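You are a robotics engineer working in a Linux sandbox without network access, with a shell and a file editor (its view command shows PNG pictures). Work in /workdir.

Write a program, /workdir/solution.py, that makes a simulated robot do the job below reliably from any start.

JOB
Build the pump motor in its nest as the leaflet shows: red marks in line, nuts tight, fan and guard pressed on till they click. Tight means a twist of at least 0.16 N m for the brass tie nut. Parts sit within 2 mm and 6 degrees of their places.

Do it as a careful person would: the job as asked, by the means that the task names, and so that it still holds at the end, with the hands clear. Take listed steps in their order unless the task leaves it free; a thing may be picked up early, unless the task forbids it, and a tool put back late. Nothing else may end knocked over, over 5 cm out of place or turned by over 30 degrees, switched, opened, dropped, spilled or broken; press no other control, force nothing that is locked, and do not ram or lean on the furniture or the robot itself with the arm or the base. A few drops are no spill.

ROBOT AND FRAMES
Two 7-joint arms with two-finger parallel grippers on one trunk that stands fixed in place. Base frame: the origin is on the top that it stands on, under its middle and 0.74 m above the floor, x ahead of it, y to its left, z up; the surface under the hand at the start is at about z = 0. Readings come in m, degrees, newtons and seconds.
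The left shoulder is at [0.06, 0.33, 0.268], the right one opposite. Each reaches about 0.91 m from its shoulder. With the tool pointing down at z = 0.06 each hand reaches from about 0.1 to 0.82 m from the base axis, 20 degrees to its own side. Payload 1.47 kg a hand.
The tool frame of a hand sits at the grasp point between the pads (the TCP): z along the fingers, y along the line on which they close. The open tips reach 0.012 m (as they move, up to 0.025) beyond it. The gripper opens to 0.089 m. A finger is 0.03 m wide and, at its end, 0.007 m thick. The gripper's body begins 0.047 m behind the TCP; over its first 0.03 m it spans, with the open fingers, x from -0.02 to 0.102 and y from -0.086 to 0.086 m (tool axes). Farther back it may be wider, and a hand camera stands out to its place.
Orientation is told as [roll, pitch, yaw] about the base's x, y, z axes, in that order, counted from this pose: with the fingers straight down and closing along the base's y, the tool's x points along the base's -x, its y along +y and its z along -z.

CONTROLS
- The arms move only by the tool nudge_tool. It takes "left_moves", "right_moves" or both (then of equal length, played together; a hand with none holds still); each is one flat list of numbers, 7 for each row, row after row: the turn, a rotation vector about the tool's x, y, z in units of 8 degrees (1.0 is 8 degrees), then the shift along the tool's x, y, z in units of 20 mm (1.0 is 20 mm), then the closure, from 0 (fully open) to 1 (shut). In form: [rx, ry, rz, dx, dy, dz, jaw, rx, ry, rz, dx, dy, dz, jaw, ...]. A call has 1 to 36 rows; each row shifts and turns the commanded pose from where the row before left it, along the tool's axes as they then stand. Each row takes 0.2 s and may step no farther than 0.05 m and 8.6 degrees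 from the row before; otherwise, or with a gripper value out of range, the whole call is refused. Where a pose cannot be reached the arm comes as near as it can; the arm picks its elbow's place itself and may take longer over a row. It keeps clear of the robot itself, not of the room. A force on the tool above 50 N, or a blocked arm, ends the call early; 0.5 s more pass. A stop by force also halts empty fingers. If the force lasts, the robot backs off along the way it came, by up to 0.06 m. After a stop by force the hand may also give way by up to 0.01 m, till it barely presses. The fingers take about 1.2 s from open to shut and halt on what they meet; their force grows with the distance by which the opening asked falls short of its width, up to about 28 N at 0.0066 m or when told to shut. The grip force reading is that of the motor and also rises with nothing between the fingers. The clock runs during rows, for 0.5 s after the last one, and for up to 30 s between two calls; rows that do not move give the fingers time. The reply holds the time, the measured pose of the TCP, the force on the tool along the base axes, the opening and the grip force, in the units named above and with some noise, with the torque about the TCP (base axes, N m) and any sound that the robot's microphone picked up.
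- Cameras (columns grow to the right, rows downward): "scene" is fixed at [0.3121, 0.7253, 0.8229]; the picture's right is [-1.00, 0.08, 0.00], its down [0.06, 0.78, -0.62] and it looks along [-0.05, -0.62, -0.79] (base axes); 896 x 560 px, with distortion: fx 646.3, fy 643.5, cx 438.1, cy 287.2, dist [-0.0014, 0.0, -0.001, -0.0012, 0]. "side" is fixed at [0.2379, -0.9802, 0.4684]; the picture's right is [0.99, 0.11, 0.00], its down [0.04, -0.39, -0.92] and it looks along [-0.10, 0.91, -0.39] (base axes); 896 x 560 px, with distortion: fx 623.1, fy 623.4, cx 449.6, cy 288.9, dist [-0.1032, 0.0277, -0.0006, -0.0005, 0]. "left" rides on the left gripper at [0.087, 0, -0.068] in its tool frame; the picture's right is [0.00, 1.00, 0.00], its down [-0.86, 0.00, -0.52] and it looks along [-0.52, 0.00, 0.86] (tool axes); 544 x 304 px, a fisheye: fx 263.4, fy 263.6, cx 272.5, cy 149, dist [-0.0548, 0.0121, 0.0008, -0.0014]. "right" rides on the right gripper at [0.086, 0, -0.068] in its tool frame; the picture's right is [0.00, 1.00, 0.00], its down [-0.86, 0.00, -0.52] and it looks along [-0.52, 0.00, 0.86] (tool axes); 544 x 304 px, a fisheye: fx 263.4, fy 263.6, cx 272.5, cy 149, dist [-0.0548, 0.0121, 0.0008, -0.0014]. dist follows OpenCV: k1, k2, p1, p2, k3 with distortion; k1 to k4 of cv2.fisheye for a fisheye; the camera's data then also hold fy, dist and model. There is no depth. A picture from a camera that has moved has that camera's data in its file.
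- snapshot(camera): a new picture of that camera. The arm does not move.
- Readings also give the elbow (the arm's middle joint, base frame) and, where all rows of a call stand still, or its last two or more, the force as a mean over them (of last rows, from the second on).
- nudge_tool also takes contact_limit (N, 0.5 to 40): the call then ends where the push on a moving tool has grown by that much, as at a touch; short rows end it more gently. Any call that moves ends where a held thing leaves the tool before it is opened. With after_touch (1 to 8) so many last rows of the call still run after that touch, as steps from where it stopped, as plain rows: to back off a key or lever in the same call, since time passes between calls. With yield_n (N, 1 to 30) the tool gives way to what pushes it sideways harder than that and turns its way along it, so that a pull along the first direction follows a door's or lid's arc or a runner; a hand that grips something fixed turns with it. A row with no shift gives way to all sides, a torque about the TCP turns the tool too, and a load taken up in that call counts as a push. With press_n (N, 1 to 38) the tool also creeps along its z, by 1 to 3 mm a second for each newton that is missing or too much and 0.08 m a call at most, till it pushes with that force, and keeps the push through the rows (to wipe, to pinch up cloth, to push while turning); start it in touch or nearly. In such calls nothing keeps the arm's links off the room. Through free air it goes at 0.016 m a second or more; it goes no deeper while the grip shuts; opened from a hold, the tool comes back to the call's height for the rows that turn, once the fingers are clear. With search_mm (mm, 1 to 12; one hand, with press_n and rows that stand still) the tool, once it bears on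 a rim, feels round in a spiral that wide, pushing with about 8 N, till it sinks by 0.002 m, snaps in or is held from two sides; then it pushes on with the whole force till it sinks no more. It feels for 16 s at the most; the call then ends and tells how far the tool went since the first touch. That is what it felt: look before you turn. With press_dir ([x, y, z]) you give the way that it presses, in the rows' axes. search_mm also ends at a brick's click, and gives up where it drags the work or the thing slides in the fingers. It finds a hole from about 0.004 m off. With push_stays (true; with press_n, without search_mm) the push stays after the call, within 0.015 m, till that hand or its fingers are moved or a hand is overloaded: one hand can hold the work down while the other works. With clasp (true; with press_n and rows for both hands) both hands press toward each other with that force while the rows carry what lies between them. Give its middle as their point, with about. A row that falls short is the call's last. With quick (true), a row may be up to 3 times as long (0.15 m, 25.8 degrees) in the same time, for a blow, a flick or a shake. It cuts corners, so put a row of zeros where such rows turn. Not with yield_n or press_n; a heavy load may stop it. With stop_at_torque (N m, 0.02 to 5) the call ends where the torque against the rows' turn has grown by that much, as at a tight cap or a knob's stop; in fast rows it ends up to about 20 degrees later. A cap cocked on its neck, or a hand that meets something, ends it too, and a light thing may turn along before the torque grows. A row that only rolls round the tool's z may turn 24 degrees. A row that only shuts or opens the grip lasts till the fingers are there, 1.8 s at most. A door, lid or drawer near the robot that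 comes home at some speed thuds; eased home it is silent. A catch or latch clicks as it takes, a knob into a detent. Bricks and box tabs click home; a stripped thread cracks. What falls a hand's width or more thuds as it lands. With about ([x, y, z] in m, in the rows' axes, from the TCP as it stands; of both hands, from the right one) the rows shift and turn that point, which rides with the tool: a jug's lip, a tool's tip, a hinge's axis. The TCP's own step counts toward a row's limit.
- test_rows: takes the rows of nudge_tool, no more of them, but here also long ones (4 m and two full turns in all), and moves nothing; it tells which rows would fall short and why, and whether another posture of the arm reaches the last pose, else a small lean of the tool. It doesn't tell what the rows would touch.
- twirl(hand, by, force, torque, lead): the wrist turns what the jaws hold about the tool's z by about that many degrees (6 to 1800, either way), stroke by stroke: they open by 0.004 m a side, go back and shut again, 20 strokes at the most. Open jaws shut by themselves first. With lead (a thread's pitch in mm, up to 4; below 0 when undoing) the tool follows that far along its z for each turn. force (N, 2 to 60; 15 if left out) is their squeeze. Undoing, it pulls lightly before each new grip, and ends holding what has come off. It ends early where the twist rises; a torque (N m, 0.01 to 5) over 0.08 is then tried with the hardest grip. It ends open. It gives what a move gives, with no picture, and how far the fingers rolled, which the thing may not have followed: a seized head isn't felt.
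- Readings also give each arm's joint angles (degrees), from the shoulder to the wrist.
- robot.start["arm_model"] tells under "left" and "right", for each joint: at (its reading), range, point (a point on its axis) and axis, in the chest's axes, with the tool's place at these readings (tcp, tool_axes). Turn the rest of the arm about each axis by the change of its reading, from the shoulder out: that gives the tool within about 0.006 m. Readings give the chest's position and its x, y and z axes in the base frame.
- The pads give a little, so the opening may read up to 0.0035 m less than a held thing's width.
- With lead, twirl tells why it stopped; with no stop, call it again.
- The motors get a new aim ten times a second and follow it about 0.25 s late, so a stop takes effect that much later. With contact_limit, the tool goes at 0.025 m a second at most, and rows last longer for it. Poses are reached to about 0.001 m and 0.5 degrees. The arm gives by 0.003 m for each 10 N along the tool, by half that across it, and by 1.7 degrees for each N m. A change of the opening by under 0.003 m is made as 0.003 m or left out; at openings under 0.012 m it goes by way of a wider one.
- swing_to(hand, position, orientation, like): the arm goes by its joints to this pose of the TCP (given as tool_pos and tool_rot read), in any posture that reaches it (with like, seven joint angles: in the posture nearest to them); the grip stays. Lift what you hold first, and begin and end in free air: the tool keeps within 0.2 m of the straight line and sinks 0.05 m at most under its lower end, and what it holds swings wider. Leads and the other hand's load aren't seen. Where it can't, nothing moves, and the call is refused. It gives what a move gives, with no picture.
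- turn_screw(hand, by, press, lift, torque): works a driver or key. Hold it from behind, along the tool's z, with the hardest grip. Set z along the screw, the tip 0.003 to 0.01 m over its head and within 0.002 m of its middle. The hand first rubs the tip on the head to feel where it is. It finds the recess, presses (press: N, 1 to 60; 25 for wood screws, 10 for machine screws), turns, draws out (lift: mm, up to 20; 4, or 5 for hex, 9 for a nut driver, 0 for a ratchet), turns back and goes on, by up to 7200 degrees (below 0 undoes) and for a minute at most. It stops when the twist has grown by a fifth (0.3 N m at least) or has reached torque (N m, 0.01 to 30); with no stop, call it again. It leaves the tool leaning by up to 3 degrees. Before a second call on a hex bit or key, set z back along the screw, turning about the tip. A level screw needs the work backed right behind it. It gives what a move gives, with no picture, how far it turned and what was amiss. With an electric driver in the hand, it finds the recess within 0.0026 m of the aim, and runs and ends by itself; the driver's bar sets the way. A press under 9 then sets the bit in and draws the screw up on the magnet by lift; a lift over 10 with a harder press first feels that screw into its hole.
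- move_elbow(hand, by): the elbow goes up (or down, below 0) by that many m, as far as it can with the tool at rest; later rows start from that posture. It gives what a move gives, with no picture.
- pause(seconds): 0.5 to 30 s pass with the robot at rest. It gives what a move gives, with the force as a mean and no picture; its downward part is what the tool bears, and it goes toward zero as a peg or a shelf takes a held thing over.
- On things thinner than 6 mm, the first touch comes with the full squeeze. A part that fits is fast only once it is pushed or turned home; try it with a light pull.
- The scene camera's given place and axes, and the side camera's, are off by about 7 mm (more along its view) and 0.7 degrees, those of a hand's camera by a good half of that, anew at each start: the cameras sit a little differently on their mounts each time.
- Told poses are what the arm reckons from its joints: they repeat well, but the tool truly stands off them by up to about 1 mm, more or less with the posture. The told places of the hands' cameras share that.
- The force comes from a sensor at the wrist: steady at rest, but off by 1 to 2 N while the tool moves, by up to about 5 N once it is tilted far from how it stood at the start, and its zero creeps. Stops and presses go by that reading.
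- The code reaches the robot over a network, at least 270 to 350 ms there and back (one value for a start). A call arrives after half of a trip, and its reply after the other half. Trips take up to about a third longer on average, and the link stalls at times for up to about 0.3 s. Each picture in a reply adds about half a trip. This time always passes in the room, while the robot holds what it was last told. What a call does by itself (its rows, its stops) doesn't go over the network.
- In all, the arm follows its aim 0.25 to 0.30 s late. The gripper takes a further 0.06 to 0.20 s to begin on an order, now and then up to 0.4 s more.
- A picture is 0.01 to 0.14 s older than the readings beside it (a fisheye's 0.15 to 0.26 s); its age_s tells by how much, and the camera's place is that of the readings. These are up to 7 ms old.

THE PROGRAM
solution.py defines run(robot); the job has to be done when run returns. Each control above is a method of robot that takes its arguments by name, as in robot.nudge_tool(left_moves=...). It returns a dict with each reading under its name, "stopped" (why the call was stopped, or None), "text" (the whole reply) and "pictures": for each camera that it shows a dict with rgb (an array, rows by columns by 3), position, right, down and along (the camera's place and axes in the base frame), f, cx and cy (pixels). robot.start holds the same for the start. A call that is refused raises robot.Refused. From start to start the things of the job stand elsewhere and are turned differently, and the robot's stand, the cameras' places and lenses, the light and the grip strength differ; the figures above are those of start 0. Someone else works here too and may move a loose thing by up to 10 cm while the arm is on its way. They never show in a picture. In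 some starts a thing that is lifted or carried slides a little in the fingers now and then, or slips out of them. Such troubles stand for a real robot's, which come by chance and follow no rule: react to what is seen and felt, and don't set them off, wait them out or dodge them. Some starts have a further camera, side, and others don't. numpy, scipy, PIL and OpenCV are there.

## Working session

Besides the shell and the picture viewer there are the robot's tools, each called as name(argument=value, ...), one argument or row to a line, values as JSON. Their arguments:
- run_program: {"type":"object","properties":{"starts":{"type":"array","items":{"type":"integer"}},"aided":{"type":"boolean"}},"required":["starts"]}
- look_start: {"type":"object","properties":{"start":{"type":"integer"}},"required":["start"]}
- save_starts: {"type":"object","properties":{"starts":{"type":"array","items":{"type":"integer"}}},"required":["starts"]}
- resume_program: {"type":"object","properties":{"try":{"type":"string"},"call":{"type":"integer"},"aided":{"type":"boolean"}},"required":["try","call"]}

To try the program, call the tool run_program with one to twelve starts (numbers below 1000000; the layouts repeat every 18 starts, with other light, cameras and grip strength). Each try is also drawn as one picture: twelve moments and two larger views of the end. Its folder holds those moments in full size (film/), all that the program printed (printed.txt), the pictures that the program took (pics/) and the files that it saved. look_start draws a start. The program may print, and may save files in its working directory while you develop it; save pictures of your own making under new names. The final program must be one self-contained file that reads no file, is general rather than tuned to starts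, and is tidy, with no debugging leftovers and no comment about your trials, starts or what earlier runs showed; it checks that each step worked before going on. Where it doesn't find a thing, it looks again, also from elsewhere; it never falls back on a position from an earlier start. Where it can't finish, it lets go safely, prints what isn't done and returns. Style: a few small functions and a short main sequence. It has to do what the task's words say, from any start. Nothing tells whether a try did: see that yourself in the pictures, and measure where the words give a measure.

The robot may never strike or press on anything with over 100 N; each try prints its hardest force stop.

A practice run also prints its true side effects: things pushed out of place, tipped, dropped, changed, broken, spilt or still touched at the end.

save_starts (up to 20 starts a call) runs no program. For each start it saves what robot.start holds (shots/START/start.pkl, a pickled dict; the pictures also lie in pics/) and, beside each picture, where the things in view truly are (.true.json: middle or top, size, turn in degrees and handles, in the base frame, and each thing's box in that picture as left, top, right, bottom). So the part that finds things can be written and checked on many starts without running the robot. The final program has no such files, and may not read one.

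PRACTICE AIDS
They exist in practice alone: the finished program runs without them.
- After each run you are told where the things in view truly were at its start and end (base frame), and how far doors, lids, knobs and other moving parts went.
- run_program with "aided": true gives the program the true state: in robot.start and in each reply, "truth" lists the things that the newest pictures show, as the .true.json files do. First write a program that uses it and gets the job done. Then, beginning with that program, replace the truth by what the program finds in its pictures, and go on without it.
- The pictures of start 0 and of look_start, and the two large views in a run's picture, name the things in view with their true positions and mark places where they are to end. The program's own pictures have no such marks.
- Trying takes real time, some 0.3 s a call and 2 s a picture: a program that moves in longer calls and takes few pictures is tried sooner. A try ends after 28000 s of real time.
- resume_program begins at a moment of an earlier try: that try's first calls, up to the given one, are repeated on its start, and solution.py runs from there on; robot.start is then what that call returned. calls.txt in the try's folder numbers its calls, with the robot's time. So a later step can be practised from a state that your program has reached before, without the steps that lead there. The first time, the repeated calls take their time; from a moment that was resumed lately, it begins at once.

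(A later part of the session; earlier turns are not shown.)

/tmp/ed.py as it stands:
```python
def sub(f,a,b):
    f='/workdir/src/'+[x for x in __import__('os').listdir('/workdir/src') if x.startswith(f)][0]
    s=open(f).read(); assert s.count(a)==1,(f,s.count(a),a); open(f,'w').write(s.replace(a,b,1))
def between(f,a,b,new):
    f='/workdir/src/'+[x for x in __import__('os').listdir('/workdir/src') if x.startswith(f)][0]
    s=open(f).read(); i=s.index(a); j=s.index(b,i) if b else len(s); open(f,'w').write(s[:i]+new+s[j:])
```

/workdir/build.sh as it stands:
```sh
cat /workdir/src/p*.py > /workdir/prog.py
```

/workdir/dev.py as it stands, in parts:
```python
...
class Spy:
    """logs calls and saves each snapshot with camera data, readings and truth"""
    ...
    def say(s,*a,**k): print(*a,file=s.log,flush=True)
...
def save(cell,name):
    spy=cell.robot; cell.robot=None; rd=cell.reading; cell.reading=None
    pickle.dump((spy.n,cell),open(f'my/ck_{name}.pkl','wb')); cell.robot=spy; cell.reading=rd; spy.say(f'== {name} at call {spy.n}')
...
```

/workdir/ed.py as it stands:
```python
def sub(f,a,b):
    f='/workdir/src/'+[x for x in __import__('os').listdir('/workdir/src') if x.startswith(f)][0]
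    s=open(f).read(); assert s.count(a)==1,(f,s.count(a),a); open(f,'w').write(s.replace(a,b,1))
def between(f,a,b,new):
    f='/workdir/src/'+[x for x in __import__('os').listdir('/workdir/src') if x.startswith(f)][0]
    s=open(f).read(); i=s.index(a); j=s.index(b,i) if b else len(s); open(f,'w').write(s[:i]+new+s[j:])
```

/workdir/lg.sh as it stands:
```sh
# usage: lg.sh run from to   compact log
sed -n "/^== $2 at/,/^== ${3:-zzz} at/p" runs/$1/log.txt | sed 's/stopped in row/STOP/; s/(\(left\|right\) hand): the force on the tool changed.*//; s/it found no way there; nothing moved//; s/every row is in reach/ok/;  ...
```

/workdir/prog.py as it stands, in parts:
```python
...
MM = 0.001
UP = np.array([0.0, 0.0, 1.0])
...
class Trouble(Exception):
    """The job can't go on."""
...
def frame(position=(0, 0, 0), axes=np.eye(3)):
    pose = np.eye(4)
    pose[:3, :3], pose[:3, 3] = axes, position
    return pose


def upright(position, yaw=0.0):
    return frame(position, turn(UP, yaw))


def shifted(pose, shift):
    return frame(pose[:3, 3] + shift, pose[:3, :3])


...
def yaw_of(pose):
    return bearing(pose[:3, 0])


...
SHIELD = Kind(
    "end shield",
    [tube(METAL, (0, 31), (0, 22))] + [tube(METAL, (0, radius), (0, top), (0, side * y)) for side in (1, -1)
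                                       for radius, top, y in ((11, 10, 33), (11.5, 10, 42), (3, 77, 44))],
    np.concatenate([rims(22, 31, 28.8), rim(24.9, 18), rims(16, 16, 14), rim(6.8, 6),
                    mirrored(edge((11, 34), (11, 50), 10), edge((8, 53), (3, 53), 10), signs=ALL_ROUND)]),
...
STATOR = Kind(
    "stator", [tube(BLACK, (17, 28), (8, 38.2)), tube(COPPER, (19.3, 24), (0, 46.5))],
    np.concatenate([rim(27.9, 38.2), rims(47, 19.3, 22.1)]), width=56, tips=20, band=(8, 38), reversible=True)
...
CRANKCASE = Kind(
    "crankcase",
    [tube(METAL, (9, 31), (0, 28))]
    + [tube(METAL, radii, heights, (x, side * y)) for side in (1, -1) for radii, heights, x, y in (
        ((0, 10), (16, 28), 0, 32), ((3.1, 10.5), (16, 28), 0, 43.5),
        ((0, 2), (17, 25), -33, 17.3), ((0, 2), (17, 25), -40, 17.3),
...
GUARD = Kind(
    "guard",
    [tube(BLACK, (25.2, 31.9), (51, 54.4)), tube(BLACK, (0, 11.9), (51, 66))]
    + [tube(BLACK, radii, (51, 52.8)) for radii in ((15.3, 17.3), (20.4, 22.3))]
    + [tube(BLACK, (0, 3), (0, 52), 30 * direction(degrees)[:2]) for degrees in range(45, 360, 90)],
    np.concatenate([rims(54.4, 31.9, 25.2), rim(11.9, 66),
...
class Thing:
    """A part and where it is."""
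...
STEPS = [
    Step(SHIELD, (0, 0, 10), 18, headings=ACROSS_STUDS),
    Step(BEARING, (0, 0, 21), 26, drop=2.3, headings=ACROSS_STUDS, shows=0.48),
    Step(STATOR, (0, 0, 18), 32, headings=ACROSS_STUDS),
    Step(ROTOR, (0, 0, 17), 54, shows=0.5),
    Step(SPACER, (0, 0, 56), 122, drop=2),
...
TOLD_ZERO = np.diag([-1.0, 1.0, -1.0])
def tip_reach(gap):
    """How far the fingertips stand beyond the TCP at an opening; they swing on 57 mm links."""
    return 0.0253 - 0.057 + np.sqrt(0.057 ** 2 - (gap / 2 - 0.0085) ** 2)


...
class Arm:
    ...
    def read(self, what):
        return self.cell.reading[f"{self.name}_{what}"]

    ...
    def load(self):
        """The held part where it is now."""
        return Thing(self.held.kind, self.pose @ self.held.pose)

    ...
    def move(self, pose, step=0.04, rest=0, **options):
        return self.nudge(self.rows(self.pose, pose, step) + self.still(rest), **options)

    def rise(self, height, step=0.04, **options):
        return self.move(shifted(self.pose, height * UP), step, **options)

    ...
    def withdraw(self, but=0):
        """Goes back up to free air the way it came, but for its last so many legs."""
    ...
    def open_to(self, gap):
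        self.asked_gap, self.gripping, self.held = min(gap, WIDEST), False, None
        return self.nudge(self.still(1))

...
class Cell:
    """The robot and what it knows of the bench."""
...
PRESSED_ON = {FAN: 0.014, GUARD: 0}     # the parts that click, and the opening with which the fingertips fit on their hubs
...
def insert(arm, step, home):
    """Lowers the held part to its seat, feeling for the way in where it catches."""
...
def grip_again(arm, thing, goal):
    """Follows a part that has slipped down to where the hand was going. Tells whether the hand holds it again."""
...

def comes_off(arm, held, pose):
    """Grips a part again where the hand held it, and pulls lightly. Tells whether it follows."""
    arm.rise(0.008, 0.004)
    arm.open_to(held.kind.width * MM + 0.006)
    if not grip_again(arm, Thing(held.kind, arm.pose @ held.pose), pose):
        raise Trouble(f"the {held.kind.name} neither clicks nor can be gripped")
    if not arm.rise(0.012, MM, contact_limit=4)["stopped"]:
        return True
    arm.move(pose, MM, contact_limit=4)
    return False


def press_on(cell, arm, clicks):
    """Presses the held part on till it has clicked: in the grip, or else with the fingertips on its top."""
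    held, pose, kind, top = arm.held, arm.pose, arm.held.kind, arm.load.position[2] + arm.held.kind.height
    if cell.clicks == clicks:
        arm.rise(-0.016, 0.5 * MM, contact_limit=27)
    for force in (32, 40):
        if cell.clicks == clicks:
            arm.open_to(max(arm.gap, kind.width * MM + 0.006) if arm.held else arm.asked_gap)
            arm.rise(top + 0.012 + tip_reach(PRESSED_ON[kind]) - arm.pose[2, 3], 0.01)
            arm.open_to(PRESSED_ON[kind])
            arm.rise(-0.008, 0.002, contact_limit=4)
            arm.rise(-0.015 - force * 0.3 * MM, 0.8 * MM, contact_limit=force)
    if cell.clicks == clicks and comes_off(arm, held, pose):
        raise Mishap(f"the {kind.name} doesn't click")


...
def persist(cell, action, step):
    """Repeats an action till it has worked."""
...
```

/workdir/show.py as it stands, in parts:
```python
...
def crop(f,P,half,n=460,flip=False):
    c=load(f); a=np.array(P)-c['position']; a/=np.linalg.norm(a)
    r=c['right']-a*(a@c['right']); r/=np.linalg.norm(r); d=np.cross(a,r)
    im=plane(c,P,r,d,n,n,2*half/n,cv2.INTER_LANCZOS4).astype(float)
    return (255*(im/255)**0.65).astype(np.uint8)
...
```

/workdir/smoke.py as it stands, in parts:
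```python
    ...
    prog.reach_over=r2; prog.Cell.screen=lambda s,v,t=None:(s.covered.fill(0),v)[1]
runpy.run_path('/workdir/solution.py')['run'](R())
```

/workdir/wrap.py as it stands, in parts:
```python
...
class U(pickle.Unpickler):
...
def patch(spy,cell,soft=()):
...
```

run_program(
  starts=[900,901,913,918,919,931],
  aided=true,
)

```text
start 900: the program ran to its end; ended at 498 s after 266 calls; force stops 0; side effects: mo guard is still touched; picture: runs/037_start900/film.png
truly, at the start (base frame, m): end shield middle [0.269, 0.192, 0.039], turned -180.0 degrees; black-sealed bearing middle [0.226, 0.32, 0.004], turned -42.0 degrees; black-sealed bearing middle [0.314, 0.334, 0.004], turned 141.0 degrees; small stator middle [0.408, 0.412, 0.023], turned -8.0 degrees; small rotor middle [0.349, 0.119, 0.053], turned 116.0 degrees; brass spacer middle [0.168, 0.384, 0.008], turned -127.0 degrees; flanged crankcase middle [0.106, 0.085, 0.023], turned -82.0 degrees; weighted eccentric middle [0.264, -0.411, 0.008], turned 167.0 degrees; red-sealed bearing middle [0.235, -0.261, 0.004], turned 129.0 degrees; piston rod middle [0.178, -0.459, 0.01], turned -143.0 degrees; blue collar middle [0.327, -0.168, 0.005], turned -54.0 degrees; brass tie nut middle [0.031, -0.24, 0.007], turned -6.0 degrees; brass tie nut middle [0.134, -0.105, 0.007], turned -85.0 degrees; white fan middle [0.38, -0.003, 0.007], turned -35.0 degrees; four-legged guard middle [0.116, 0.196, 0.033], turned 159.0 degrees; pump motor leaflet middle [0.595, 0.134, 0.133], turned -77.0 degrees
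truly, at the end (base frame, m): end shield middle [0.255, 0.039, 0.049], turned 90.0 degrees; black-sealed bearing middle [0.226, 0.32, 0.004], turned -42.0 degrees; black-sealed bearing middle [0.314, 0.334, 0.004], turned 141.0 degrees; small stator middle [0.255, 0.039, 0.041], turned -23.0 degrees; small rotor middle [0.349, 0.119, 0.053], turned 116.0 degrees; brass spacer middle [0.168, 0.384, 0.008], turned -127.0 degrees; flanged crankcase middle [0.255, 0.048, 0.074], turned -90.0 degrees; weighted eccentric middle [0.264, -0.411, 0.008], turned 167.0 degrees; red-sealed bearing middle [0.235, -0.261, 0.004], turned 129.0 degrees; piston rod middle [0.178, -0.459, 0.01], turned -143.0 degrees; blue collar middle [0.327, -0.168, 0.005], turned -54.0 degrees; brass tie nut middle [0.031, -0.24, 0.007], turned -6.0 degrees; brass tie nut middle [0.134, -0.105, 0.007], turned -85.0 degrees; white fan middle [0.38, -0.003, 0.007], turned -35.0 degrees; four-legged guard middle [0.259, 0.042, 0.112], turned 169.0 degrees; pump motor leaflet middle [0.595, 0.134, 0.133], turned -77.0 degrees
STOPPED the guard neither clicks nor can be gripped

start 901: the program ran to its end; ended at 390 s after 221 calls; force stops 0; side effects: none; picture: runs/037_start901/film.png
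truly, at the start (base frame, m): end shield middle [0.136, -0.109, 0.039], turned 138.0 degrees; black-sealed bearing middle [0.39, -0.119, 0.004], turned -132.0 degrees; black-sealed bearing middle [0.273, -0.042, 0.004], turned -135.0 degrees; small stator middle [0.232, 0.218, 0.023], turned -81.0 degrees; small rotor middle [0.09, -0.22, 0.053], turned -150.0 degrees; brass spacer middle [0.096, 0.184, 0.008], turned 104.0 degrees; flanged crankcase middle [0.24, -0.274, 0.023], turned -82.0 degrees; weighted eccentric middle [0.232, -0.509, 0.008], turned -56.0 degrees; red-sealed bearing middle [0.106, -0.566, 0.004], turned 89.0 degrees; piston rod middle [0.355, -0.32, 0.01], turned -93.0 degrees; blue collar middle [0.421, -0.437, 0.005], turned -86.0 degrees; brass tie nut middle [0.427, -0.675, 0.007], turned -150.0 degrees; brass tie nut middle [0.366, -0.181, 0.007], turned -158.0 degrees; white fan middle [0.369, 0.277, 0.007], turned 91.0 degrees; four-legged guard middle [0.469, 0.138, 0.033], turned 179.0 degrees; pump motor leaflet middle [0.582, -0.22, 0.133], turned -89.0 degrees
truly, at the end (base frame, m): end shield middle [0.255, -0.159, 0.049], turned 90.0 degrees; black-sealed bearing middle [0.39, -0.119, 0.004], turned -132.0 degrees; black-sealed bearing middle [0.273, -0.042, 0.004], turned -135.0 degrees; small stator middle [0.255, -0.159, 0.041], turned -157.0 degrees; small rotor middle [0.09, -0.22, 0.053], turned -150.0 degrees; brass spacer middle [0.096, 0.184, 0.008], turned 104.0 degrees; flanged crankcase middle [0.255, -0.15, 0.074], turned -90.0 degrees; weighted eccentric middle [0.232, -0.509, 0.008], turned -56.0 degrees; red-sealed bearing middle [0.106, -0.566, 0.004], turned 89.0 degrees; piston rod middle [0.355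, -0.32, 0.01], turned -93.0 degrees; blue collar middle [0.421, -0.437, 0.005], turned -86.0 degrees; brass tie nut middle [0.427, -0.675, 0.007], turned -150.0 degrees; brass tie nut middle [0.366, -0.181, 0.007], turned -158.0 degrees; white fan middle [0.369, 0.277, 0.007], turned 91.0 degrees; four-legged guard middle [0.255, -0.159, 0.107], turned -179.0 degrees; pump motor leaflet middle [0.582, -0.22, 0.133], turned -89.0 degrees
built

start 913: the program ran to its end; ended at 366 s after 211 calls; force stops 0; side effects: none; picture: runs/037_start913/film.png
truly, at the start (base frame, m): end shield middle [0.531, 0.361, 0.039], turned -73.0 degrees; black-sealed bearing middle [0.321, 0.292, 0.004], turned -145.0 degrees; black-sealed bearing middle [0.256, 0.333, 0.004], turned -3.0 degrees; small stator middle [0.701, 0.292, 0.023], turned 75.0 degrees; small rotor middle [0.191, 0.052, 0.053], turned -80.0 degrees; brass spacer middle [0.17, 0.379, 0.008], turned 46.0 degrees; flanged crankcase middle [0.328, 0.053, 0.023], turned 152.0 degrees; weighted eccentric middle [-0.009, 0.121, 0.008], turned 148.0 degrees; red-sealed bearing middle [-0.095, -0.022, 0.004], turned 25.0 degrees; piston rod middle [0.18, 0.151, 0.01], turned -104.0 degrees; blue collar middle [0.143, -0.112, 0.005], turned -91.0 degrees; brass tie nut middle [0.404, 0.153, 0.007], turned 25.0 degrees; brass tie nut middle [0.162, 0.262, 0.007], turned 99.0 degrees; white fan middle [0.418, 0.396, 0.007], turned 136.0 degrees; four-legged guard middle [0.369, 0.51, 0.033], turned -108.0 degrees; pump motor leaflet middle [0.483, -0.056, 0.133], turned -130.0 degrees
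truly, at the end (base frame, m): end shield middle [0.28, 0.202, 0.049], turned -135.0 degrees; black-sealed bearing middle [0.321, 0.292, 0.004], turned -145.0 degrees; black-sealed bearing middle [0.256, 0.333, 0.004], turned -3.0 degrees; small stator middle [0.28, 0.202, 0.041], turned 105.0 degrees; small rotor middle [0.191, 0.052, 0.053], turned -80.0 degrees; brass spacer middle [0.17, 0.379, 0.008], turned 46.0 degrees; flanged crankcase middle [0.287, 0.209, 0.074], turned -135.0 degrees; weighted eccentric middle [-0.009, 0.121, 0.008], turned 148.0 degrees; red-sealed bearing middle [-0.095, -0.022, 0.004], turned 25.0 degrees; piston rod middle [0.18, 0.151, 0.01], turned -104.0 degrees; blue collar middle [0.143, -0.112, 0.005], turned -91.0 degrees; brass tie nut middle [0.404, 0.153, 0.007], turned 25.0 degrees; brass tie nut middle [0.162, 0.262, 0.007], turned 99.0 degrees; white fan middle [0.418, 0.396, 0.007], turned 136.0 degrees; four-legged guard middle [0.28, 0.202, 0.107], turned -135.0 degrees; pump motor leaflet middle [0.483, -0.056, 0.133], turned -130.0 degrees
built

start 918: the program ran to its end; ended at 597 s after 340 calls; force stops 0; side effects: none; picture: runs/037_start918/film.png
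truly, at the start (base frame, m): end shield middle [0.269, 0.192, 0.039], turned -180.0 degrees; black-sealed bearing middle [0.226, 0.32, 0.004], turned -42.0 degrees; black-sealed bearing middle [0.314, 0.334, 0.004], turned 141.0 degrees; small stator middle [0.408, 0.412, 0.023], turned -8.0 degrees; small rotor middle [0.349, 0.119, 0.053], turned 116.0 degrees; brass spacer middle [0.168, 0.384, 0.008], turned -127.0 degrees; flanged crankcase middle [0.106, 0.085, 0.023], turned -82.0 degrees; weighted eccentric middle [0.264, -0.411, 0.008], turned 167.0 degrees; red-sealed bearing middle [0.235, -0.261, 0.004], turned 129.0 degrees; piston rod middle [0.178, -0.459, 0.01], turned -143.0 degrees; blue collar middle [0.327, -0.168, 0.005], turned -54.0 degrees; brass tie nut middle [0.031, -0.24, 0.007], turned -6.0 degrees; brass tie nut middle [0.134, -0.105, 0.007], turned -85.0 degrees; white fan middle [0.38, -0.003, 0.007], turned -35.0 degrees; four-legged guard middle [0.116, 0.196, 0.033], turned 159.0 degrees; pump motor leaflet middle [0.595, 0.134, 0.133], turned -77.0 degrees
truly, at the end (base frame, m): end shield middle [0.256, 0.04, 0.049], turned 89.0 degrees; black-sealed bearing middle [0.226, 0.32, 0.004], turned -42.0 degrees; black-sealed bearing middle [0.314, 0.334, 0.004], turned 141.0 degrees; small stator middle [0.256, 0.04, 0.041], turned 21.0 degrees; small rotor middle [0.349, 0.119, 0.053], turned 116.0 degrees; brass spacer middle [0.168, 0.384, 0.008], turned -127.0 degrees; flanged crankcase middle [0.255, 0.05, 0.074], turned -92.0 degrees; weighted eccentric middle [0.264, -0.411, 0.008], turned 167.0 degrees; red-sealed bearing middle [0.235, -0.261, 0.004], turned 129.0 degrees; piston rod middle [0.178, -0.459, 0.01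], turned -143.0 degrees; blue collar middle [0.327, -0.168, 0.005], turned -54.0 degrees; brass tie nut middle [0.031, -0.24, 0.007], turned -6.0 degrees; brass tie nut middle [0.134, -0.105, 0.007], turned -85.0 degrees; white fan middle [0.38, -0.003, 0.007], turned -35.0 degrees; four-legged guard middle [0.255, 0.041, 0.107], turned 172.0 degrees; pump motor leaflet middle [0.615, 0.134, 0.133], turned -81.0 degrees
Trying again at 174 s: the stator slipped out of the fingers.
Trying again at 268 s: the stator is not where it was.
built

start 919: the program ran to its end; ended at 769 s after 373 calls; force stops 0; side effects: none; picture: runs/037_start919/film.png
truly, at the start (base frame, m): end shield middle [0.136, -0.109, 0.039], turned 138.0 degrees; black-sealed bearing middle [0.39, -0.119, 0.004], turned -132.0 degrees; black-sealed bearing middle [0.273, -0.042, 0.004], turned -135.0 degrees; small stator middle [0.232, 0.218, 0.023], turned -81.0 degrees; small rotor middle [0.09, -0.22, 0.053], turned -150.0 degrees; flanged crankcase middle [0.24, -0.274, 0.023], turned -82.0 degrees; weighted eccentric middle [0.232, -0.509, 0.008], turned -56.0 degrees; red-sealed bearing middle [0.105, -0.566, 0.004], turned 89.0 degrees; piston rod middle [0.355, -0.32, 0.01], turned -93.0 degrees; blue collar middle [0.421, -0.437, 0.005], turned -86.0 degrees; brass tie nut middle [0.426, -0.675, 0.007], turned -150.0 degrees; brass tie nut middle [0.366, -0.181, 0.007], turned -158.0 degrees; white fan middle [0.369, 0.277, 0.007], turned 91.0 degrees; four-legged guard middle [0.469, 0.138, 0.033], turned 179.0 degrees; pump motor leaflet middle [0.582, -0.221, 0.133], turned -89.0 degrees
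truly, at the end (base frame, m): end shield middle [0.232, -0.057, 0.044], turned 152.0 degrees; black-sealed bearing middle [0.39, -0.119, 0.004], turned -132.0 degrees; black-sealed bearing middle [0.289, -0.052, 0.004], turned -133.0 degrees; small stator middle [0.232, -0.057, 0.036], turned -96.0 degrees; small rotor middle [0.09, -0.22, 0.053], turned -150.0 degrees; brass spacer middle [0.096, 0.184, 0.008], turned 104.0 degrees; flanged crankcase middle [0.253, -0.151, 0.033], turned -77.0 degrees; weighted eccentric middle [0.232, -0.509, 0.008], turned -56.0 degrees; red-sealed bearing middle [0.105, -0.566, 0.004], turned 89.0 degrees; piston rod middle [0.355, -0.32, 0.01], turned -93.0 degrees; blue collar middle [0.421, -0.437, 0.005], turned -86.0 degrees; brass tie nut middle [0.426, -0.675, 0.007], turned -150.0 degrees; brass tie nut middle [0.366, -0.181, 0.007], turned -158.0 degrees; white fan middle [0.369, 0.277, 0.007], turned 91.0 degrees; four-legged guard middle [0.469, 0.138, 0.033], turned 179.0 degrees; pump motor leaflet middle [0.582, -0.221, 0.133], turned -89.0 degrees
Trying again at 234 s: the crankcase stuck short of its seat.
Trying again at 278 s: the fingers didn't get round the crankcase.
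Trying again at 309 s: the fingers didn't get round the crankcase.
Trying again at 330 s: the fingers didn't get round the crankcase.
Trying again at 366 s: the fingers didn't get round the crankcase.
Trying again at 398 s: the crankcase slipped out of the fingers.
Trying again at 448 s: the crankcase slipped out of the fingers.
Trying again at 672 s: no hand could grip the crankcase where it was.

start 931: the program ran to its end; ended at 486 s after 270 calls; force stops 0; side effects: none; picture: runs/037_start931/film.png
truly, at the start (base frame, m): end shield middle [0.531, 0.361, 0.039], turned -73.0 degrees; black-sealed bearing middle [0.321, 0.292, 0.004], turned -145.0 degrees; black-sealed bearing middle [0.256, 0.333, 0.004], turned -3.0 degrees; small stator middle [0.701, 0.292, 0.023], turned 75.0 degrees; small rotor middle [0.191, 0.052, 0.053], turned -80.0 degrees; brass spacer middle [0.17, 0.379, 0.008], turned 46.0 degrees; flanged crankcase middle [0.328, 0.053, 0.023], turned 152.0 degrees; weighted eccentric middle [-0.009, 0.121, 0.008], turned 148.0 degrees; red-sealed bearing middle [-0.095, -0.022, 0.004], turned 25.0 degrees; piston rod middle [0.18, 0.151, 0.01], turned -104.0 degrees; blue collar middle [0.143, -0.112, 0.005], turned -91.0 degrees; brass tie nut middle [0.404, 0.153, 0.007], turned 25.0 degrees; brass tie nut middle [0.162, 0.262, 0.007], turned 99.0 degrees; white fan middle [0.418, 0.396, 0.007], turned 136.0 degrees; four-legged guard middle [0.369, 0.51, 0.033], turned -108.0 degrees; pump motor leaflet middle [0.483, -0.056, 0.133], turned -130.0 degrees
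truly, at the end (base frame, m): end shield middle [0.28, 0.201, 0.049], turned -136.0 degrees; black-sealed bearing middle [0.321, 0.292, 0.004], turned -145.0 degrees; black-sealed bearing middle [0.256, 0.333, 0.004], turned -3.0 degrees; small stator middle [0.281, 0.201, 0.041], turned 89.0 degrees; small rotor middle [0.191, 0.052, 0.053], turned -80.0 degrees; brass spacer middle [0.17, 0.379, 0.008], turned 46.0 degrees; flanged crankcase middle [0.287, 0.207, 0.074], turned -135.0 degrees; weighted eccentric middle [-0.009, 0.121, 0.008], turned 148.0 degrees; red-sealed bearing middle [-0.095, -0.022, 0.004], turned 25.0 degrees; piston rod middle [0.18, 0.151, 0.01], turned -104.0 degrees; blue collar middle [0.143, -0.112, 0.005], turned -91.0 degrees; brass tie nut middle [0.404, 0.153, 0.007], turned 25.0 degrees; brass tie nut middle [0.162, 0.262, 0.007], turned 99.0 degrees; white fan middle [0.418, 0.396, 0.007], turned 136.0 degrees; four-legged guard middle [0.28, 0.201, 0.107], turned -133.0 degrees; pump motor leaflet middle [0.483, -0.056, 0.133], turned -130.0 degrees
Trying again at 401 s: the guard doesn't click.
built
```

```bash
cd /workdir && cp solution.py exp_guard.py && cp solution_036.py solution.py; for k in 900 901 913 918 931; do echo == $k; sed -n '/^PROBE/,$p' runs/037_start$k/log.txt | grep -E "PROBE|TRU |NOCLICK|COMES|contact=(27|32|40)|search|PRINT" | sed 's/stopped in row/STOP/; s/(\(left\|right\) hand): the force on the tool changed.*//' | cut -c1-150; done
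```

```text
== 900
PROBE (0, 0, 0) [-0.6 -0.   1.5] [0.6 0.  0.4] [ 0.03  0.1  -0.04]
PROBE (1.5, 0, 0) [2.1 0.1 1.6] [-0.2  0.3  1. ] [ 0.    0.02 -0.02]
PROBE (-1.5, 0, 0) [-1.2 -0.2  1.7] [0.8 0.1 0.5] [ 0.09 -0.02 -0.04]
PROBE (0, 1.5, 0) [-0.1  0.7  1.6] [-0.2  0.2  0.9] [ 0.06 -0.01 -0.04]
PROBE (0, -1.5, 0) [ 0.6 -1.6  4.1] [0.  0.5 1.1] [ 0.02  0.08 -0.03]
PROBE (3, 0, 0) [ 2.8 -0.6  4.4] [-0.3  0.6  1. ] [-0.01  0.03 -0.03]
PROBE (-3, 0, 0) [-1.7 -0.   2.1] [0.1 0.2 0.8] [ 0.05 -0.02 -0.04]
PROBE (0, 3, 0) [0.1 2.  4.9] [-0.3  0.3  0.9] [ 0.02  0.03 -0.01]
PROBE (0, -3, 0) [ 0.6 -3.   3.9] [0.  0.3 0.7] [ 0.03  0.01 -0.04]
PROBE (0, 0, 6) [-0.1  0.4  3.2] [ 0.   0.  -0.5] [ 0.04  0.05 -0.03]
PROBE (0, 0, -6) [ 0.4 -0.6  3.7] [0.1 0.5 0.5] [ 0.07  0.08 -0.03]
PROBE (1.8, 0, 0) [ 1.6 -0.1  4.5] [-0.2  0.2  0.5] [ 0.05 -0.01 -0.02]
TRU kcase [ 0.6  0.5 51. ] y-0.5 t0; guard [ 0.6  2.5 77. ] y1.5 t2
250 462.6 nudge l contact=27 p[256.6 39.2 158.8] r[0.3 0.4 135.2] F[-0.4 -0.4 0.7] g24.0  STOP 29 
255 475.8 nudge l contact=32 p[258.4 37.1 166.8] r[0.1 0.2 135.7] F[0.2 0.3 1.3] g0.0  STOP 30 
260 488.1 nudge l contact=40 p[260.4 33.6 166.6] r[0.0 0.3 135.6] F[-0.3 -0.1 0.7] g0.0  STOP 30 
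NOCLICK kcase [ 2.6  1.5 51. ] y-0.5 t0; guard [ 2.6  1.5 70. ] y-2.5 t7
== 901
PROBE (0, 0, 0) [ 0.4 -0.4  2. ] [-0.3  0.1  0.7] [ 0.04 -0.04  0.  ]
PROBE (1.5, 0, 0) [ 0.9 -0.2  2.1] [-0.2  0.1  0.8] [ 0.01 -0.07 -0.01]
PROBE (-1.5, 0, 0) [-1.   0.5  2.3] [0.7 0.1 0.7] [ 0.   -0.08 -0.01]
PROBE (0, 1.5, 0) [0.4 1.  2.3] [-0.4 -0.1  0.8] [-0.02 -0.03 -0.01]
PROBE (0, -1.5, 0) [ 0.3 -1.7  4.4] [-0.2  0.   1.2] [-0.03 -0.01 -0.01]
PROBE (3, 0, 0) [ 3.  -0.2  4.6] [-0.3  0.   0.7] [ 0.01 -0.02 -0.01]
PROBE (-3, 0, 0) [-2.7 -0.3  5. ] [-0.1  0.2  0.7] [-0.05 -0.01 -0.01]
PROBE (0, 3, 0) [-0.2  2.1  2.5] [ 0.1 -1.1  1.1] [-0.04  0.01 -0.02]
PROBE (0, -3, 0) [-0.3 -3.3  5.1] [-0.3  0.4  0.9] [-0.02 -0.02 -0.02]
PROBE (0, 0, 6) [ 0.4 -0.6  2. ] [-0.3  0.   1. ] [ 0.04 -0.05 -0.01]
PROBE (0, 0, -6) [ 0.9 -0.3  2. ] [-0.2  0.1  0.9] [ 0.01 -0.02 -0.02]
PROBE (0, 1.8, 0) [0.3 1.5 2.4] [ 0.  -0.1  0.7] [ 0.02  0.   -0.02]
TRU kcase [ 0.1 -0.5 51. ] y0.0 t0; guard [-0.9 -0.5 74. ] y0.0 t1
214 380.8 nudge l contact=27 p[256.6 -160.5 156.3] r[0.3 0.7 149.8] F[-2.5 5.1 21.5] g23.7  heard: snap
TRU kcase [ 0.1 -0.5 51. ] y0.0 t0; guard [ 0.1 -0.5 74. ] y1.0 t0
== 913
PROBE (0, 0, 0) [0.3 0.  1.2] [-0.5  0.3  0.6] [ 0.03 -0.06  0.  ]
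PROBE (1.5, 0, 0) [1.9 0.  1.3] [-0.7 -0.1  0.7] [ 0.05 -0.06  0.01]
PROBE (-1.5, 0, 0) [-1.1  0.   3.6] [-0.3  0.2  0.2] [ 0.02  0.01 -0.01]
PROBE (0, 1.5, 0) [0.1 1.6 1.5] [-0.4 -0.2  0.3] [ 0.05 -0.05  0.01]
PROBE (0, -1.5, 0) [-0.1 -1.   1.4] [-0.4  0.   0.6] [ 0.06 -0.02  0.01]
PROBE (3, 0, 0) [ 3.4 -0.1  4.4] [-0.7 -0.1  0.2] [ 0.04 -0.07  0.01]
PROBE (-3, 0, 0) [-2.7 -0.5  4.2] [-0.3 -0.2  0.4] [ 0.11 -0.01 -0.01]
PROBE (0, 3, 0) [0.4 2.5 4.7] [-0.5  0.   0.4] [ 0.09 -0.05  0.01]
PROBE (0, -3, 0) [-0.  -2.7  3.9] [-0.4 -0.1  0.3] [ 0.03 -0.02 -0.01]
PROBE (0, 0, 6) [0.1 0.3 1.4] [-0.7 -0.3  0.6] [ 0.09 -0.07  0.02]
PROBE (0, 0, -6) [ 0.1 -0.6  1.4] [-0.5  0.   0.4] [ 0.04 -0.04  0.02]
PROBE (1.4, 1.4, 0) [1.4 0.9 1.5] [-0.7 -0.4  0.7] [ 0.07 -0.06  0.02]
TRU kcase [ 0.7 -0.7 51. ] y0.1 t0; guard [-0.5 -0.  75. ] y0.1 t1
204 358.1 nudge l contact=27 p[283.2 202.4 154.6] r[0.7 0.6 179.9] F[-1.5 -1.4 0.0] g23.9  heard: snap | STOP 30 
TRU kcase [-0.7 -0.8 51. ] y0.1 t0; guard [ 0.2 -0.7 74. ] y0.1 t0
== 918
PROBE (0, 0, 0) [ 0.1 -0.8  1.6] [ 0.4 -0.6  0.9] [ 0.08  0.1  -0.01]
PROBE (1.5, 0, 0) [ 1.1 -0.5  1.2] [ 0.2 -0.4  0.6] [0.07 0.03 0.  ]
PROBE (-1.5, 0, 0) [-1.  -0.5  1.4] [ 0.  -0.3  0.4] [0.07 0.02 0.  ]
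PROBE (0, 1.5, 0) [-0.6  1.7  4.6] [ 0.  -0.3  0.1] [0.09 0.03 0.  ]
PROBE (0, -1.5, 0) [ 0.5 -2.1  0.8] [-0.1 -0.5  0.9] [ 0.09 -0.01 -0.01]
PROBE (3, 0, 0) [ 3.2 -0.4  3.7] [-0.2 -0.6  0.3] [ 0.12 -0.05 -0.01]
PROBE (-3, 0, 0) [-2.1 -0.3  2.7] [ 0.2 -0.9  0.1] [0.13 0.04 0.  ]
PROBE (0, 3, 0) [-0.5  2.3  3.9] [-0.1 -0.4  0.1] [ 0.05 -0.02  0.  ]
PROBE (0, -3, 0) [ 0.6 -3.2  1.2] [-0.2 -0.5  0.7] [ 0.11 -0.04 -0.01]
PROBE (0, 0, 6) [-0.2 -0.9  0.8] [ 0.1 -0.5  0.6] [ 0.02  0.01 -0.01]
PROBE (0, 0, -6) [ 0.2 -0.2  0.7] [-0.2 -0.9  0.7] [ 0.06 -0.06 -0.01]
PROBE (-2.2, 0, 0) [-1.4 -0.8  0.6] [ 0.5 -0.9  0.2] [ 0.02 -0.06  0.  ]
TRU kcase [-0.2 -2.7 51. ] y0.6 t0; guard [-0.2 -2.5 75. ] y-5.4 t0
333 589.4 nudge l contact=27 p[256.9 40.2 155.0] r[0.2 -0.2 133.6] F[0.3 0.1 0.9] g24.1  heard: snap | STOP 30 
TRU kcase [-0.2 -2.8 51. ] y-0.4 t0; guard [-0.2 -2.5 74. ] y-6.4 t0
== 931
PROBE (0, 0, 0) [-0.1 -0.1  1.1] [-0.2 -0.2  0.5] [ 0.05 -0.01  0.01]
PROBE (1.5, 0, 0) [ 1.9 -0.4  1.5] [ 0.6 -0.4  0.2] [0.04 0.04 0.01]
PROBE (-1.5, 0, 0) [-1.6 -0.   3.3] [ 0.1 -0.4  0. ] [0.09 0.04 0.01]
PROBE (0, 1.5, 0) [-0.3  2.   4.3] [ 0.  -0.4  0.7] [0.13 0.06 0.02]
PROBE (0, -1.5, 0) [ 0.5 -1.9  4.1] [ 0.6 -0.3  0.6] [0.06 0.02 0.02]
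PROBE (3, 0, 0) [3.1 0.4 2. ] [ 0.4 -0.7  0.5] [0.13 0.07 0.03]
PROBE (-3, 0, 0) [-2.7 -0.2  2.5] [ 0.6 -0.6  0.2] [0.12 0.06 0.01]
PROBE (0, 3, 0) [0.  2.9 4.3] [-0.1 -0.1  0.1] [0.09 0.04 0.02]
PROBE (0, -3, 0) [-0.2 -2.8  4. ] [ 0.3 -0.3  0.4] [0.05 0.09 0.01]
PROBE (0, 0, 6) [0.2 0.2 2.8] [ 0.1 -0.1  0.3] [0.07 0.02 0.01]
PROBE (0, 0, -6) [ 0.4 -0.   2.8] [ 0.  -0.2  0.2] [ 0.04 -0.03  0.02]
PROBE (-1.3, 1.3, 3) [-1.1  0.9  1.9] [ 0.1 -0.7  0.3] [0.05 0.02 0.01]
TRU kcase [ 0.2 -0.6 51. ] y1.1 t0; guard [ 2.5 -3.4 73. ] y3.1 t3
202 365.3 nudge l contact=27 p[283.0 201.3 156.3] r[-0.1 0.4 -177.8] F[-0.3 0.1 1.2] g24.2  STOP 30 
207 377.7 nudge l contact=32 p[284.6 200.7 166.5] r[0.2 0.4 -177.9] F[0.1 -0.8 0.5] g0.0  STOP 25 
212 389.0 nudge l contact=40 p[286.2 198.8 166.8] r[0.5 0.2 -178.1] F[0.1 -0.2 0.2] g0.0  STOP 26 
NOCLICK kcase [ 0.1  0.7 51. ] y0.1 t0; guard [ 0.3  0.1 70. ] y4.1 t7
COMES True
PRINT Trying again at 401 s: the guard doesn't click.
263 478.2 nudge l contact=27 p[281.6 201.0 155.7] r[-0.1 0.0 178.9] F[-1.1 -0.8 0.9] g24.2  heard: snap | STOP 28 
TRU kcase [ 0.6  0.6 51. ] y0.9 t0; guard [ 0.8 -0.1 74. ] y2.9 t0
```

```bash
cd /workdir && tail -18 runs/037_start900/log.txt | cut -c1-140; grep -E "^HOME|^TAKEN|^== s" runs/037_start900/log.txt | tail -4; grep -n -E "^(24[6-9]|25[01]) " runs/037_start900/log.txt | cut -c1-130; tail -14 runs/037_start900/calls.txt; echo; sed -n '/^NOCLICK/,/^COMES/p' runs/037_start931/log.txt | cut -c1-140
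```

```text
250 462.6 nudge l contact=27 p[256.6 39.2 158.8] r[0.3 0.4 135.2] F[-0.4 -0.4 0.7] g24.0  stopped in row 29 (left hand): the force on the to
251 464.1 nudge l  p[255.6 39.8 158.7] r[0.3 -0.1 135.7] F[-0.08 -0.05 0.13] g29.6  
252 465.6 nudge l  p[255.8 40.1 181.3] r[0.3 -0.1 135.7] F[0.1 -0.1 -0.8] g29.6  
253 467.2 nudge l  p[255.9 40.0 181.2] r[0.3 -0.1 135.7] F[0.06 -0.19 -0.63] g0.0  
254 469.1 nudge l contact=4 p[255.7 40.0 173.0] r[0.3 -0.1 135.7] F[-0.2 -0.1 -0.1] g0.0  
255 475.8 nudge l contact=32 p[258.4 37.1 166.8] r[0.1 0.2 135.7] F[0.2 0.3 1.3] g0.0  stopped in row 30 (left hand): the force on the tool 
256 477.0 nudge l  p[258.3 37.3 166.8] r[0.2 0.3 135.7] F[0.11 0.24 0.41] g0.0  
257 478.2 nudge l  p[258.4 37.6 181.3] r[0.2 0.4 135.7] F[-0.1 0.1 0.1] g0.0  
258 479.3 nudge l  p[258.2 37.7 180.9] r[0.2 0.3 135.7] F[0.01 0.01 0.15] g0.0  
259 481.2 nudge l contact=4 p[257.9 37.4 173.4] r[0.2 0.3 135.7] F[0.0 -0.2 0.2] g0.0  
260 488.1 nudge l contact=40 p[260.4 33.6 166.6] r[0.0 0.3 135.6] F[-0.3 -0.1 0.7] g0.0  stopped in row 30 (left hand): the force on the too
261 snap scene lineguard
NOCLICK kcase [ 2.6  1.5 51. ] y-0.5 t0; guard [ 2.6  1.5 70. ] y-2.5 t7
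262 490.1 nudge l  p[260.7 33.7 174.9] r[0.1 0.6 135.6] F[0.0 0.3 -0.1] g0.0  
263 491.7 nudge l  p[260.7 33.7 174.9] r[0.0 0.6 135.6] F[-0.04 0.22 -0.02] g30.0  
264 494.5 nudge l contact=4 p[256.7 38.7 162.7] r[0.2 -0.1 135.4] F[0.3 0.3 0.2] g30.0  stopped in row 9 (left hand): the force on the tool 
265 496.5 nudge l  p[257.9 37.9 166.7] r[0.2 0.2 135.5] F[-0.06 0.46 2.89] g0.0  stopped in row 2 (left hand): the held thing left the tool;
266 498.3 nudge l  p[258.2 37.0 168.7] r[0.2 0.3 135.5] F[-0.89 -0.18 3.17] g30.4  
HOME [255.6  49.9  84.3]
== s3 at call 157 cpu 10
TAKEN left guard [131.5 159.0 134.8] y159 t0 ERR -0.5,-1.0,0.8 y0.3
TAKEN left guard [417.7 72.6 134.2] y-172 t0 ERR -0.3,-0.4,1.2 y-1.0
301:246 452.0 nudge l  p[254.3 39.9 165.6] r[0.1 0.2 129.3] F[0.3 0.2 -0.6] g24.0  
302:247 453.0 nudge l  p[256.0 39.9 165.3] r[0.2 -0.2 135.3] F[0.1 0.0 -0.5] g24.0  
303:248 455.5 nudge l contact=4 p[255.9 40.1 159.8] r[0.1 -0.1 135.3] F[-0.2 0.2 0.5] g24.0  stopped in row 8 (left hand): the for
305:249 snap scene lineguard
307:250 462.6 nudge l contact=27 p[256.6 39.2 158.8] r[0.3 0.4 135.2] F[-0.4 -0.4 0.7] g24.0  stopped in row 29 (left hand): the f
308:251 464.1 nudge l  p[255.6 39.8 158.7] r[0.3 -0.1 135.7] F[-0.08 -0.05 0.13] g29.6  
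253 467.2 s nudge_tool
254 469.1 s nudge_tool
255 475.8 s nudge_tool
256 477.0 s nudge_tool
257 478.2 s nudge_tool
258 479.3 s nudge_tool
259 481.2 s nudge_tool
260 488.1 s nudge_tool
261 488.4 s snapshot
262 490.1 s nudge_tool
263 491.7 s nudge_tool
264 494.5 s nudge_tool
265 496.5 s nudge_tool
266 498.3 s nudge_tool

NOCLICK kcase [ 0.1  0.7 51. ] y0.1 t0; guard [ 0.3  0.1 70. ] y4.1 t7
214 391.0 nudge l  p[286.1 198.6 175.4] r[0.5 0.3 -178.1] F[0.2 -0.2 -0.3] g0.0  
215 392.7 nudge l  p[286.1 198.7 175.0] r[0.5 0.3 -178.1] F[0.13 -0.21 -0.33] g30.0  
216 395.6 nudge l contact=4 p[278.9 202.0 156.8] r[0.1 0.1 -178.1] F[0.1 -0.1 -0.6] g30.0  
217 397.5 nudge l  p[278.9 202.0 157.0] r[0.1 0.1 -178.1] F[0.09 -0.29 -0.35] g24.2  
218 400.9 nudge l contact=4 p[279.1 202.6 168.5] r[0.1 0.1 -178.1] F[-0.3 -0.6 -0.8] g24.2  
COMES True
```

```bash
cd /workdir && python - <<'E'
from ed import *
sub('p8_','''    """Grips a part again where the hand held it, and pulls lightly. Tells whether it follows."""
    arm.rise(0.008, 0.004)
    arm.open_to(held.kind.width * MM + 0.006)
    if not grip_again(arm, Thing(held.kind, arm.pose @ held.pose), pose):
        raise Trouble(f"the {held.kind.name} neither clicks nor can be gripped")
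    if not arm.rise(0.012, MM, contact_limit=4)["stopped"]:
        return True
    arm.move(pose, MM, contact_limit=4)
    return False
''','''    """Grips a part that may sit cocked, just over where the hand held it, and pulls lightly. Tells whether it follows."""
    goal = shifted(pose, 3 * MM * UP)
    arm.rise(0.008, 0.004)
    arm.open_to(held.kind.width * MM + 0.024)
    arm.move(frame([*goal[:2, 3], arm.pose[2, 3]], goal[:3, :3]))
    if not grip_again(arm, Thing(held.kind, arm.pose @ held.pose), goal):
        raise Trouble(f"the {held.kind.name} neither clicks nor can be gripped")
    if not arm.rise(0.012, MM, contact_limit=4)["stopped"]:
        return True
    arm.move(goal, MM, contact_limit=4)
    return False
''')
sub('p8_','''    """Presses the held part on till it has clicked: in the grip, or else with the fingertips on its top."""''','''    """Presses the held part on till it has clicked: in the grip, or else with the fingertips on its top.

    One that stays loose is taken off, to be fitted anew.
    """''')
E
sh build.sh; awk 'length>130' prog.py; cat > solution.py <<'E'
import sys
sys.path.insert(0,'/workdir')
import wrap as W, prog, numpy as np, traceback
from prog import *
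from dev import Spy,number
def run(robot):
    Cell.ceiling=0.112
    prog.STEPS[:]=[s for s in STEPS if s.kind in (SHIELD,STATOR,CRANKCASE,GUARD)]
    W.STEPS=prog.STEPS+[prog.STEPS[-1]]*12
    n,cell=W.U(open('/workdir/runs/037_start900/my/ck_s3.pkl','rb')).load()
    spy=cell.robot=Spy(robot,260); cell.reading=robot.start; W.patch(spy,cell,('seated',))
    cell.things=[t for t in cell.things if t.kind is not GUARD]
    arm=cell.arms[0]; arm.way=[np.array([.2559,.040,.235])]; arm.asked_gap=0; arm.parked=False
    pose=frame([.2559,.0401,.1598],Rotation.from_euler('xyz',[0.1,-0.1,135.3],degrees=True).as_matrix()@TOLD_ZERO)
    held=Thing(GUARD,inv(pose)@upright([.2559,.0401,.0785],yaw_of(cell.motor)))
    try:
        print('comes',prog.comes_off(arm,held,pose))
        prog.persist(cell,prog.fit,prog.STEPS[-1]); print('built')
    except (Trouble,Mishap,robot.Refused) as t: print('STOPPED',t)
    except Exception: spy.say(traceback.format_exc()); raise
E
python - <<'E'
import sys; sys.path.insert(0,'/workdir')
import wrap as W
n,c=W.U(open('/workdir/runs/037_start900/my/ck_s3.pkl','rb')).load(); print(n,[t.kind.name for t in c.built],[a.parked for a in c.arms])
import solution
E
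```

```text
157 ['end shield', 'stator', 'crankcase'] [True, False]
```

resume_program(
  try="037_start900",
  call=260,
  aided=true,
)

```text
start 900: the program ran to its end; ended at 499 s after 6 calls; force stops 0; side effects: mo guard is still touched; picture: runs/038_start900/film.png
truly, at the start (base frame, m): end shield middle [0.269, 0.192, 0.039], turned -180.0 degrees; black-sealed bearing middle [0.226, 0.32, 0.004], turned -42.0 degrees; black-sealed bearing middle [0.314, 0.334, 0.004], turned 141.0 degrees; small stator middle [0.408, 0.412, 0.023], turned -8.0 degrees; small rotor middle [0.349, 0.119, 0.053], turned 116.0 degrees; brass spacer middle [0.168, 0.384, 0.008], turned -127.0 degrees; flanged crankcase middle [0.106, 0.085, 0.023], turned -82.0 degrees; weighted eccentric middle [0.264, -0.411, 0.008], turned 167.0 degrees; red-sealed bearing middle [0.235, -0.261, 0.004], turned 129.0 degrees; piston rod middle [0.178, -0.459, 0.01], turned -143.0 degrees; blue collar middle [0.327, -0.168, 0.005], turned -54.0 degrees; brass tie nut middle [0.031, -0.24, 0.007], turned -6.0 degrees; brass tie nut middle [0.134, -0.105, 0.007], turned -85.0 degrees; white fan middle [0.38, -0.003, 0.007], turned -35.0 degrees; four-legged guard middle [0.116, 0.196, 0.033], turned 159.0 degrees; pump motor leaflet middle [0.595, 0.134, 0.133], turned -77.0 degrees
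truly, at the end (base frame, m): end shield middle [0.255, 0.039, 0.049], turned 90.0 degrees; black-sealed bearing middle [0.226, 0.32, 0.004], turned -42.0 degrees; black-sealed bearing middle [0.314, 0.334, 0.004], turned 141.0 degrees; small stator middle [0.255, 0.039, 0.041], turned -23.0 degrees; small rotor middle [0.349, 0.119, 0.053], turned 116.0 degrees; brass spacer middle [0.168, 0.384, 0.008], turned -127.0 degrees; flanged crankcase middle [0.255, 0.048, 0.074], turned -90.0 degrees; weighted eccentric middle [0.264, -0.411, 0.008], turned 167.0 degrees; red-sealed bearing middle [0.235, -0.261, 0.004], turned 129.0 degrees; piston rod middle [0.178, -0.459, 0.01], turned -143.0 degrees; blue collar middle [0.327, -0.168, 0.005], turned -54.0 degrees; brass tie nut middle [0.031, -0.24, 0.007], turned -6.0 degrees; brass tie nut middle [0.134, -0.105, 0.007], turned -85.0 degrees; white fan middle [0.38, -0.003, 0.007], turned -35.0 degrees; four-legged guard middle [0.259, 0.042, 0.112], turned 175.0 degrees; pump motor leaflet middle [0.595, 0.134, 0.133], turned -77.0 degrees
STOPPED the guard neither clicks nor can be gripped
```

```bash
cd /workdir; cut -c1-330 runs/038_start900/log.txt; python - <<'E'
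from PIL import Image
import glob
a=Image.open('runs/038_start900/film.png'); print(a.size); a.crop((0,600,1280,1000)).save('v/a.png')
E
```

```text
261 489.6 nudge l  p[260.8 33.3 174.7] r[0.1 0.6 135.6] F[0.3 0.4 0.1] g0.0  
262 491.5 nudge l  p[260.9 33.1 175.0] r[0.1 0.6 135.6] F[0.24 0.17 0.1] g48.4  
263 492.6 nudge l  p[255.8 40.8 174.5] r[0.1 -0.1 135.1] F[0.2 0.3 -0.1] g48.4  
264 494.6 nudge l contact=4 p[255.5 39.5 163.6] r[0.1 -0.2 135.6] F[-0.1 0.1 0.6] g48.4  
265 496.6 nudge l  p[257.1 39.3 167.4] r[0.0 0.1 135.7] F[0.81 1.41 4.52] g0.0  
266 498.7 nudge l  p[257.1 38.5 168.9] r[-0.1 0.2 135.7] F[-0.53 0.19 1.97] g30.0  
(1280, 1000)
```

View /workdir/v/a.png

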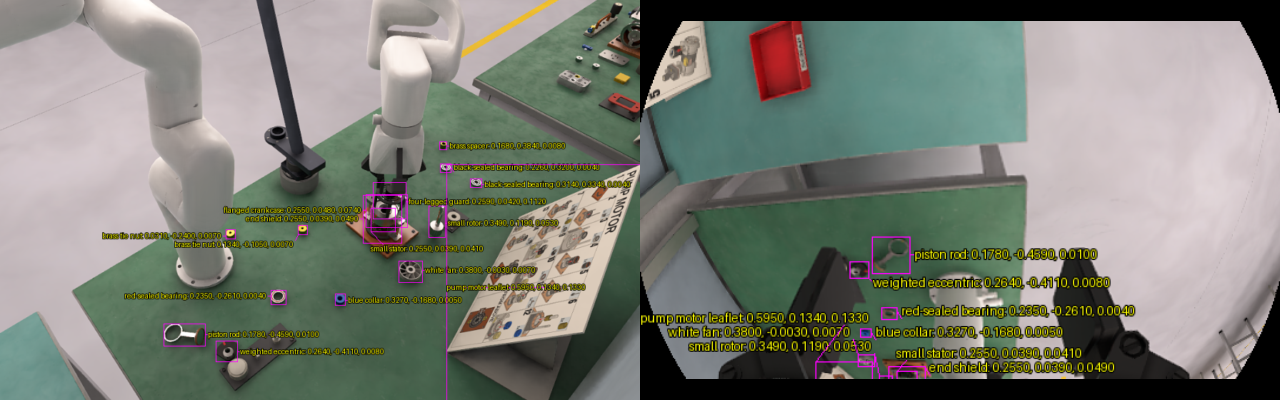

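```bash
cd /workdir && python - <<'E'
from ed import *
sub('p8_','''def comes_off(arm, held, pose):
    """Grips a part that may sit cocked, just over where the hand held it, and pulls lightly. Tells whether it follows."""
    goal = shifted(pose, 3 * MM * UP)
''','''def comes_off(arm, held, goal):
    """Grips a part that may sit cocked, and pulls lightly. Tells whether it follows."""
''')
sub('p8_','''    if cell.clicks == clicks and comes_off(arm, held, pose):
''','''    higher = arm.pose[2, 3] - tip_reach(PRESSED_ON[kind]) - top
    if cell.clicks == clicks and comes_off(arm, held, shifted(pose, (higher + MM) * UP)):
''')
E
sh build.sh; python - <<'E'
s=open('/workdir/solution.py').read()
s=s.replace("print('comes',prog.comes_off(arm,held,pose))","higher=arm.pose[2,3]-tip_reach(0)-(0.0785+GUARD.height); print(higher); print('comes',prog.comes_off(arm,held,shifted(pose,(higher+MM)*UP))); arm.withdraw(); print(arm.gap)")
s=s.replace("        prog.persist(cell,prog.fit,prog.STEPS[-1]); print('built')\n","")
open('/workdir/solution.py','w').write(s)
E
python -c "import solution"
```

```text
(no output)
```

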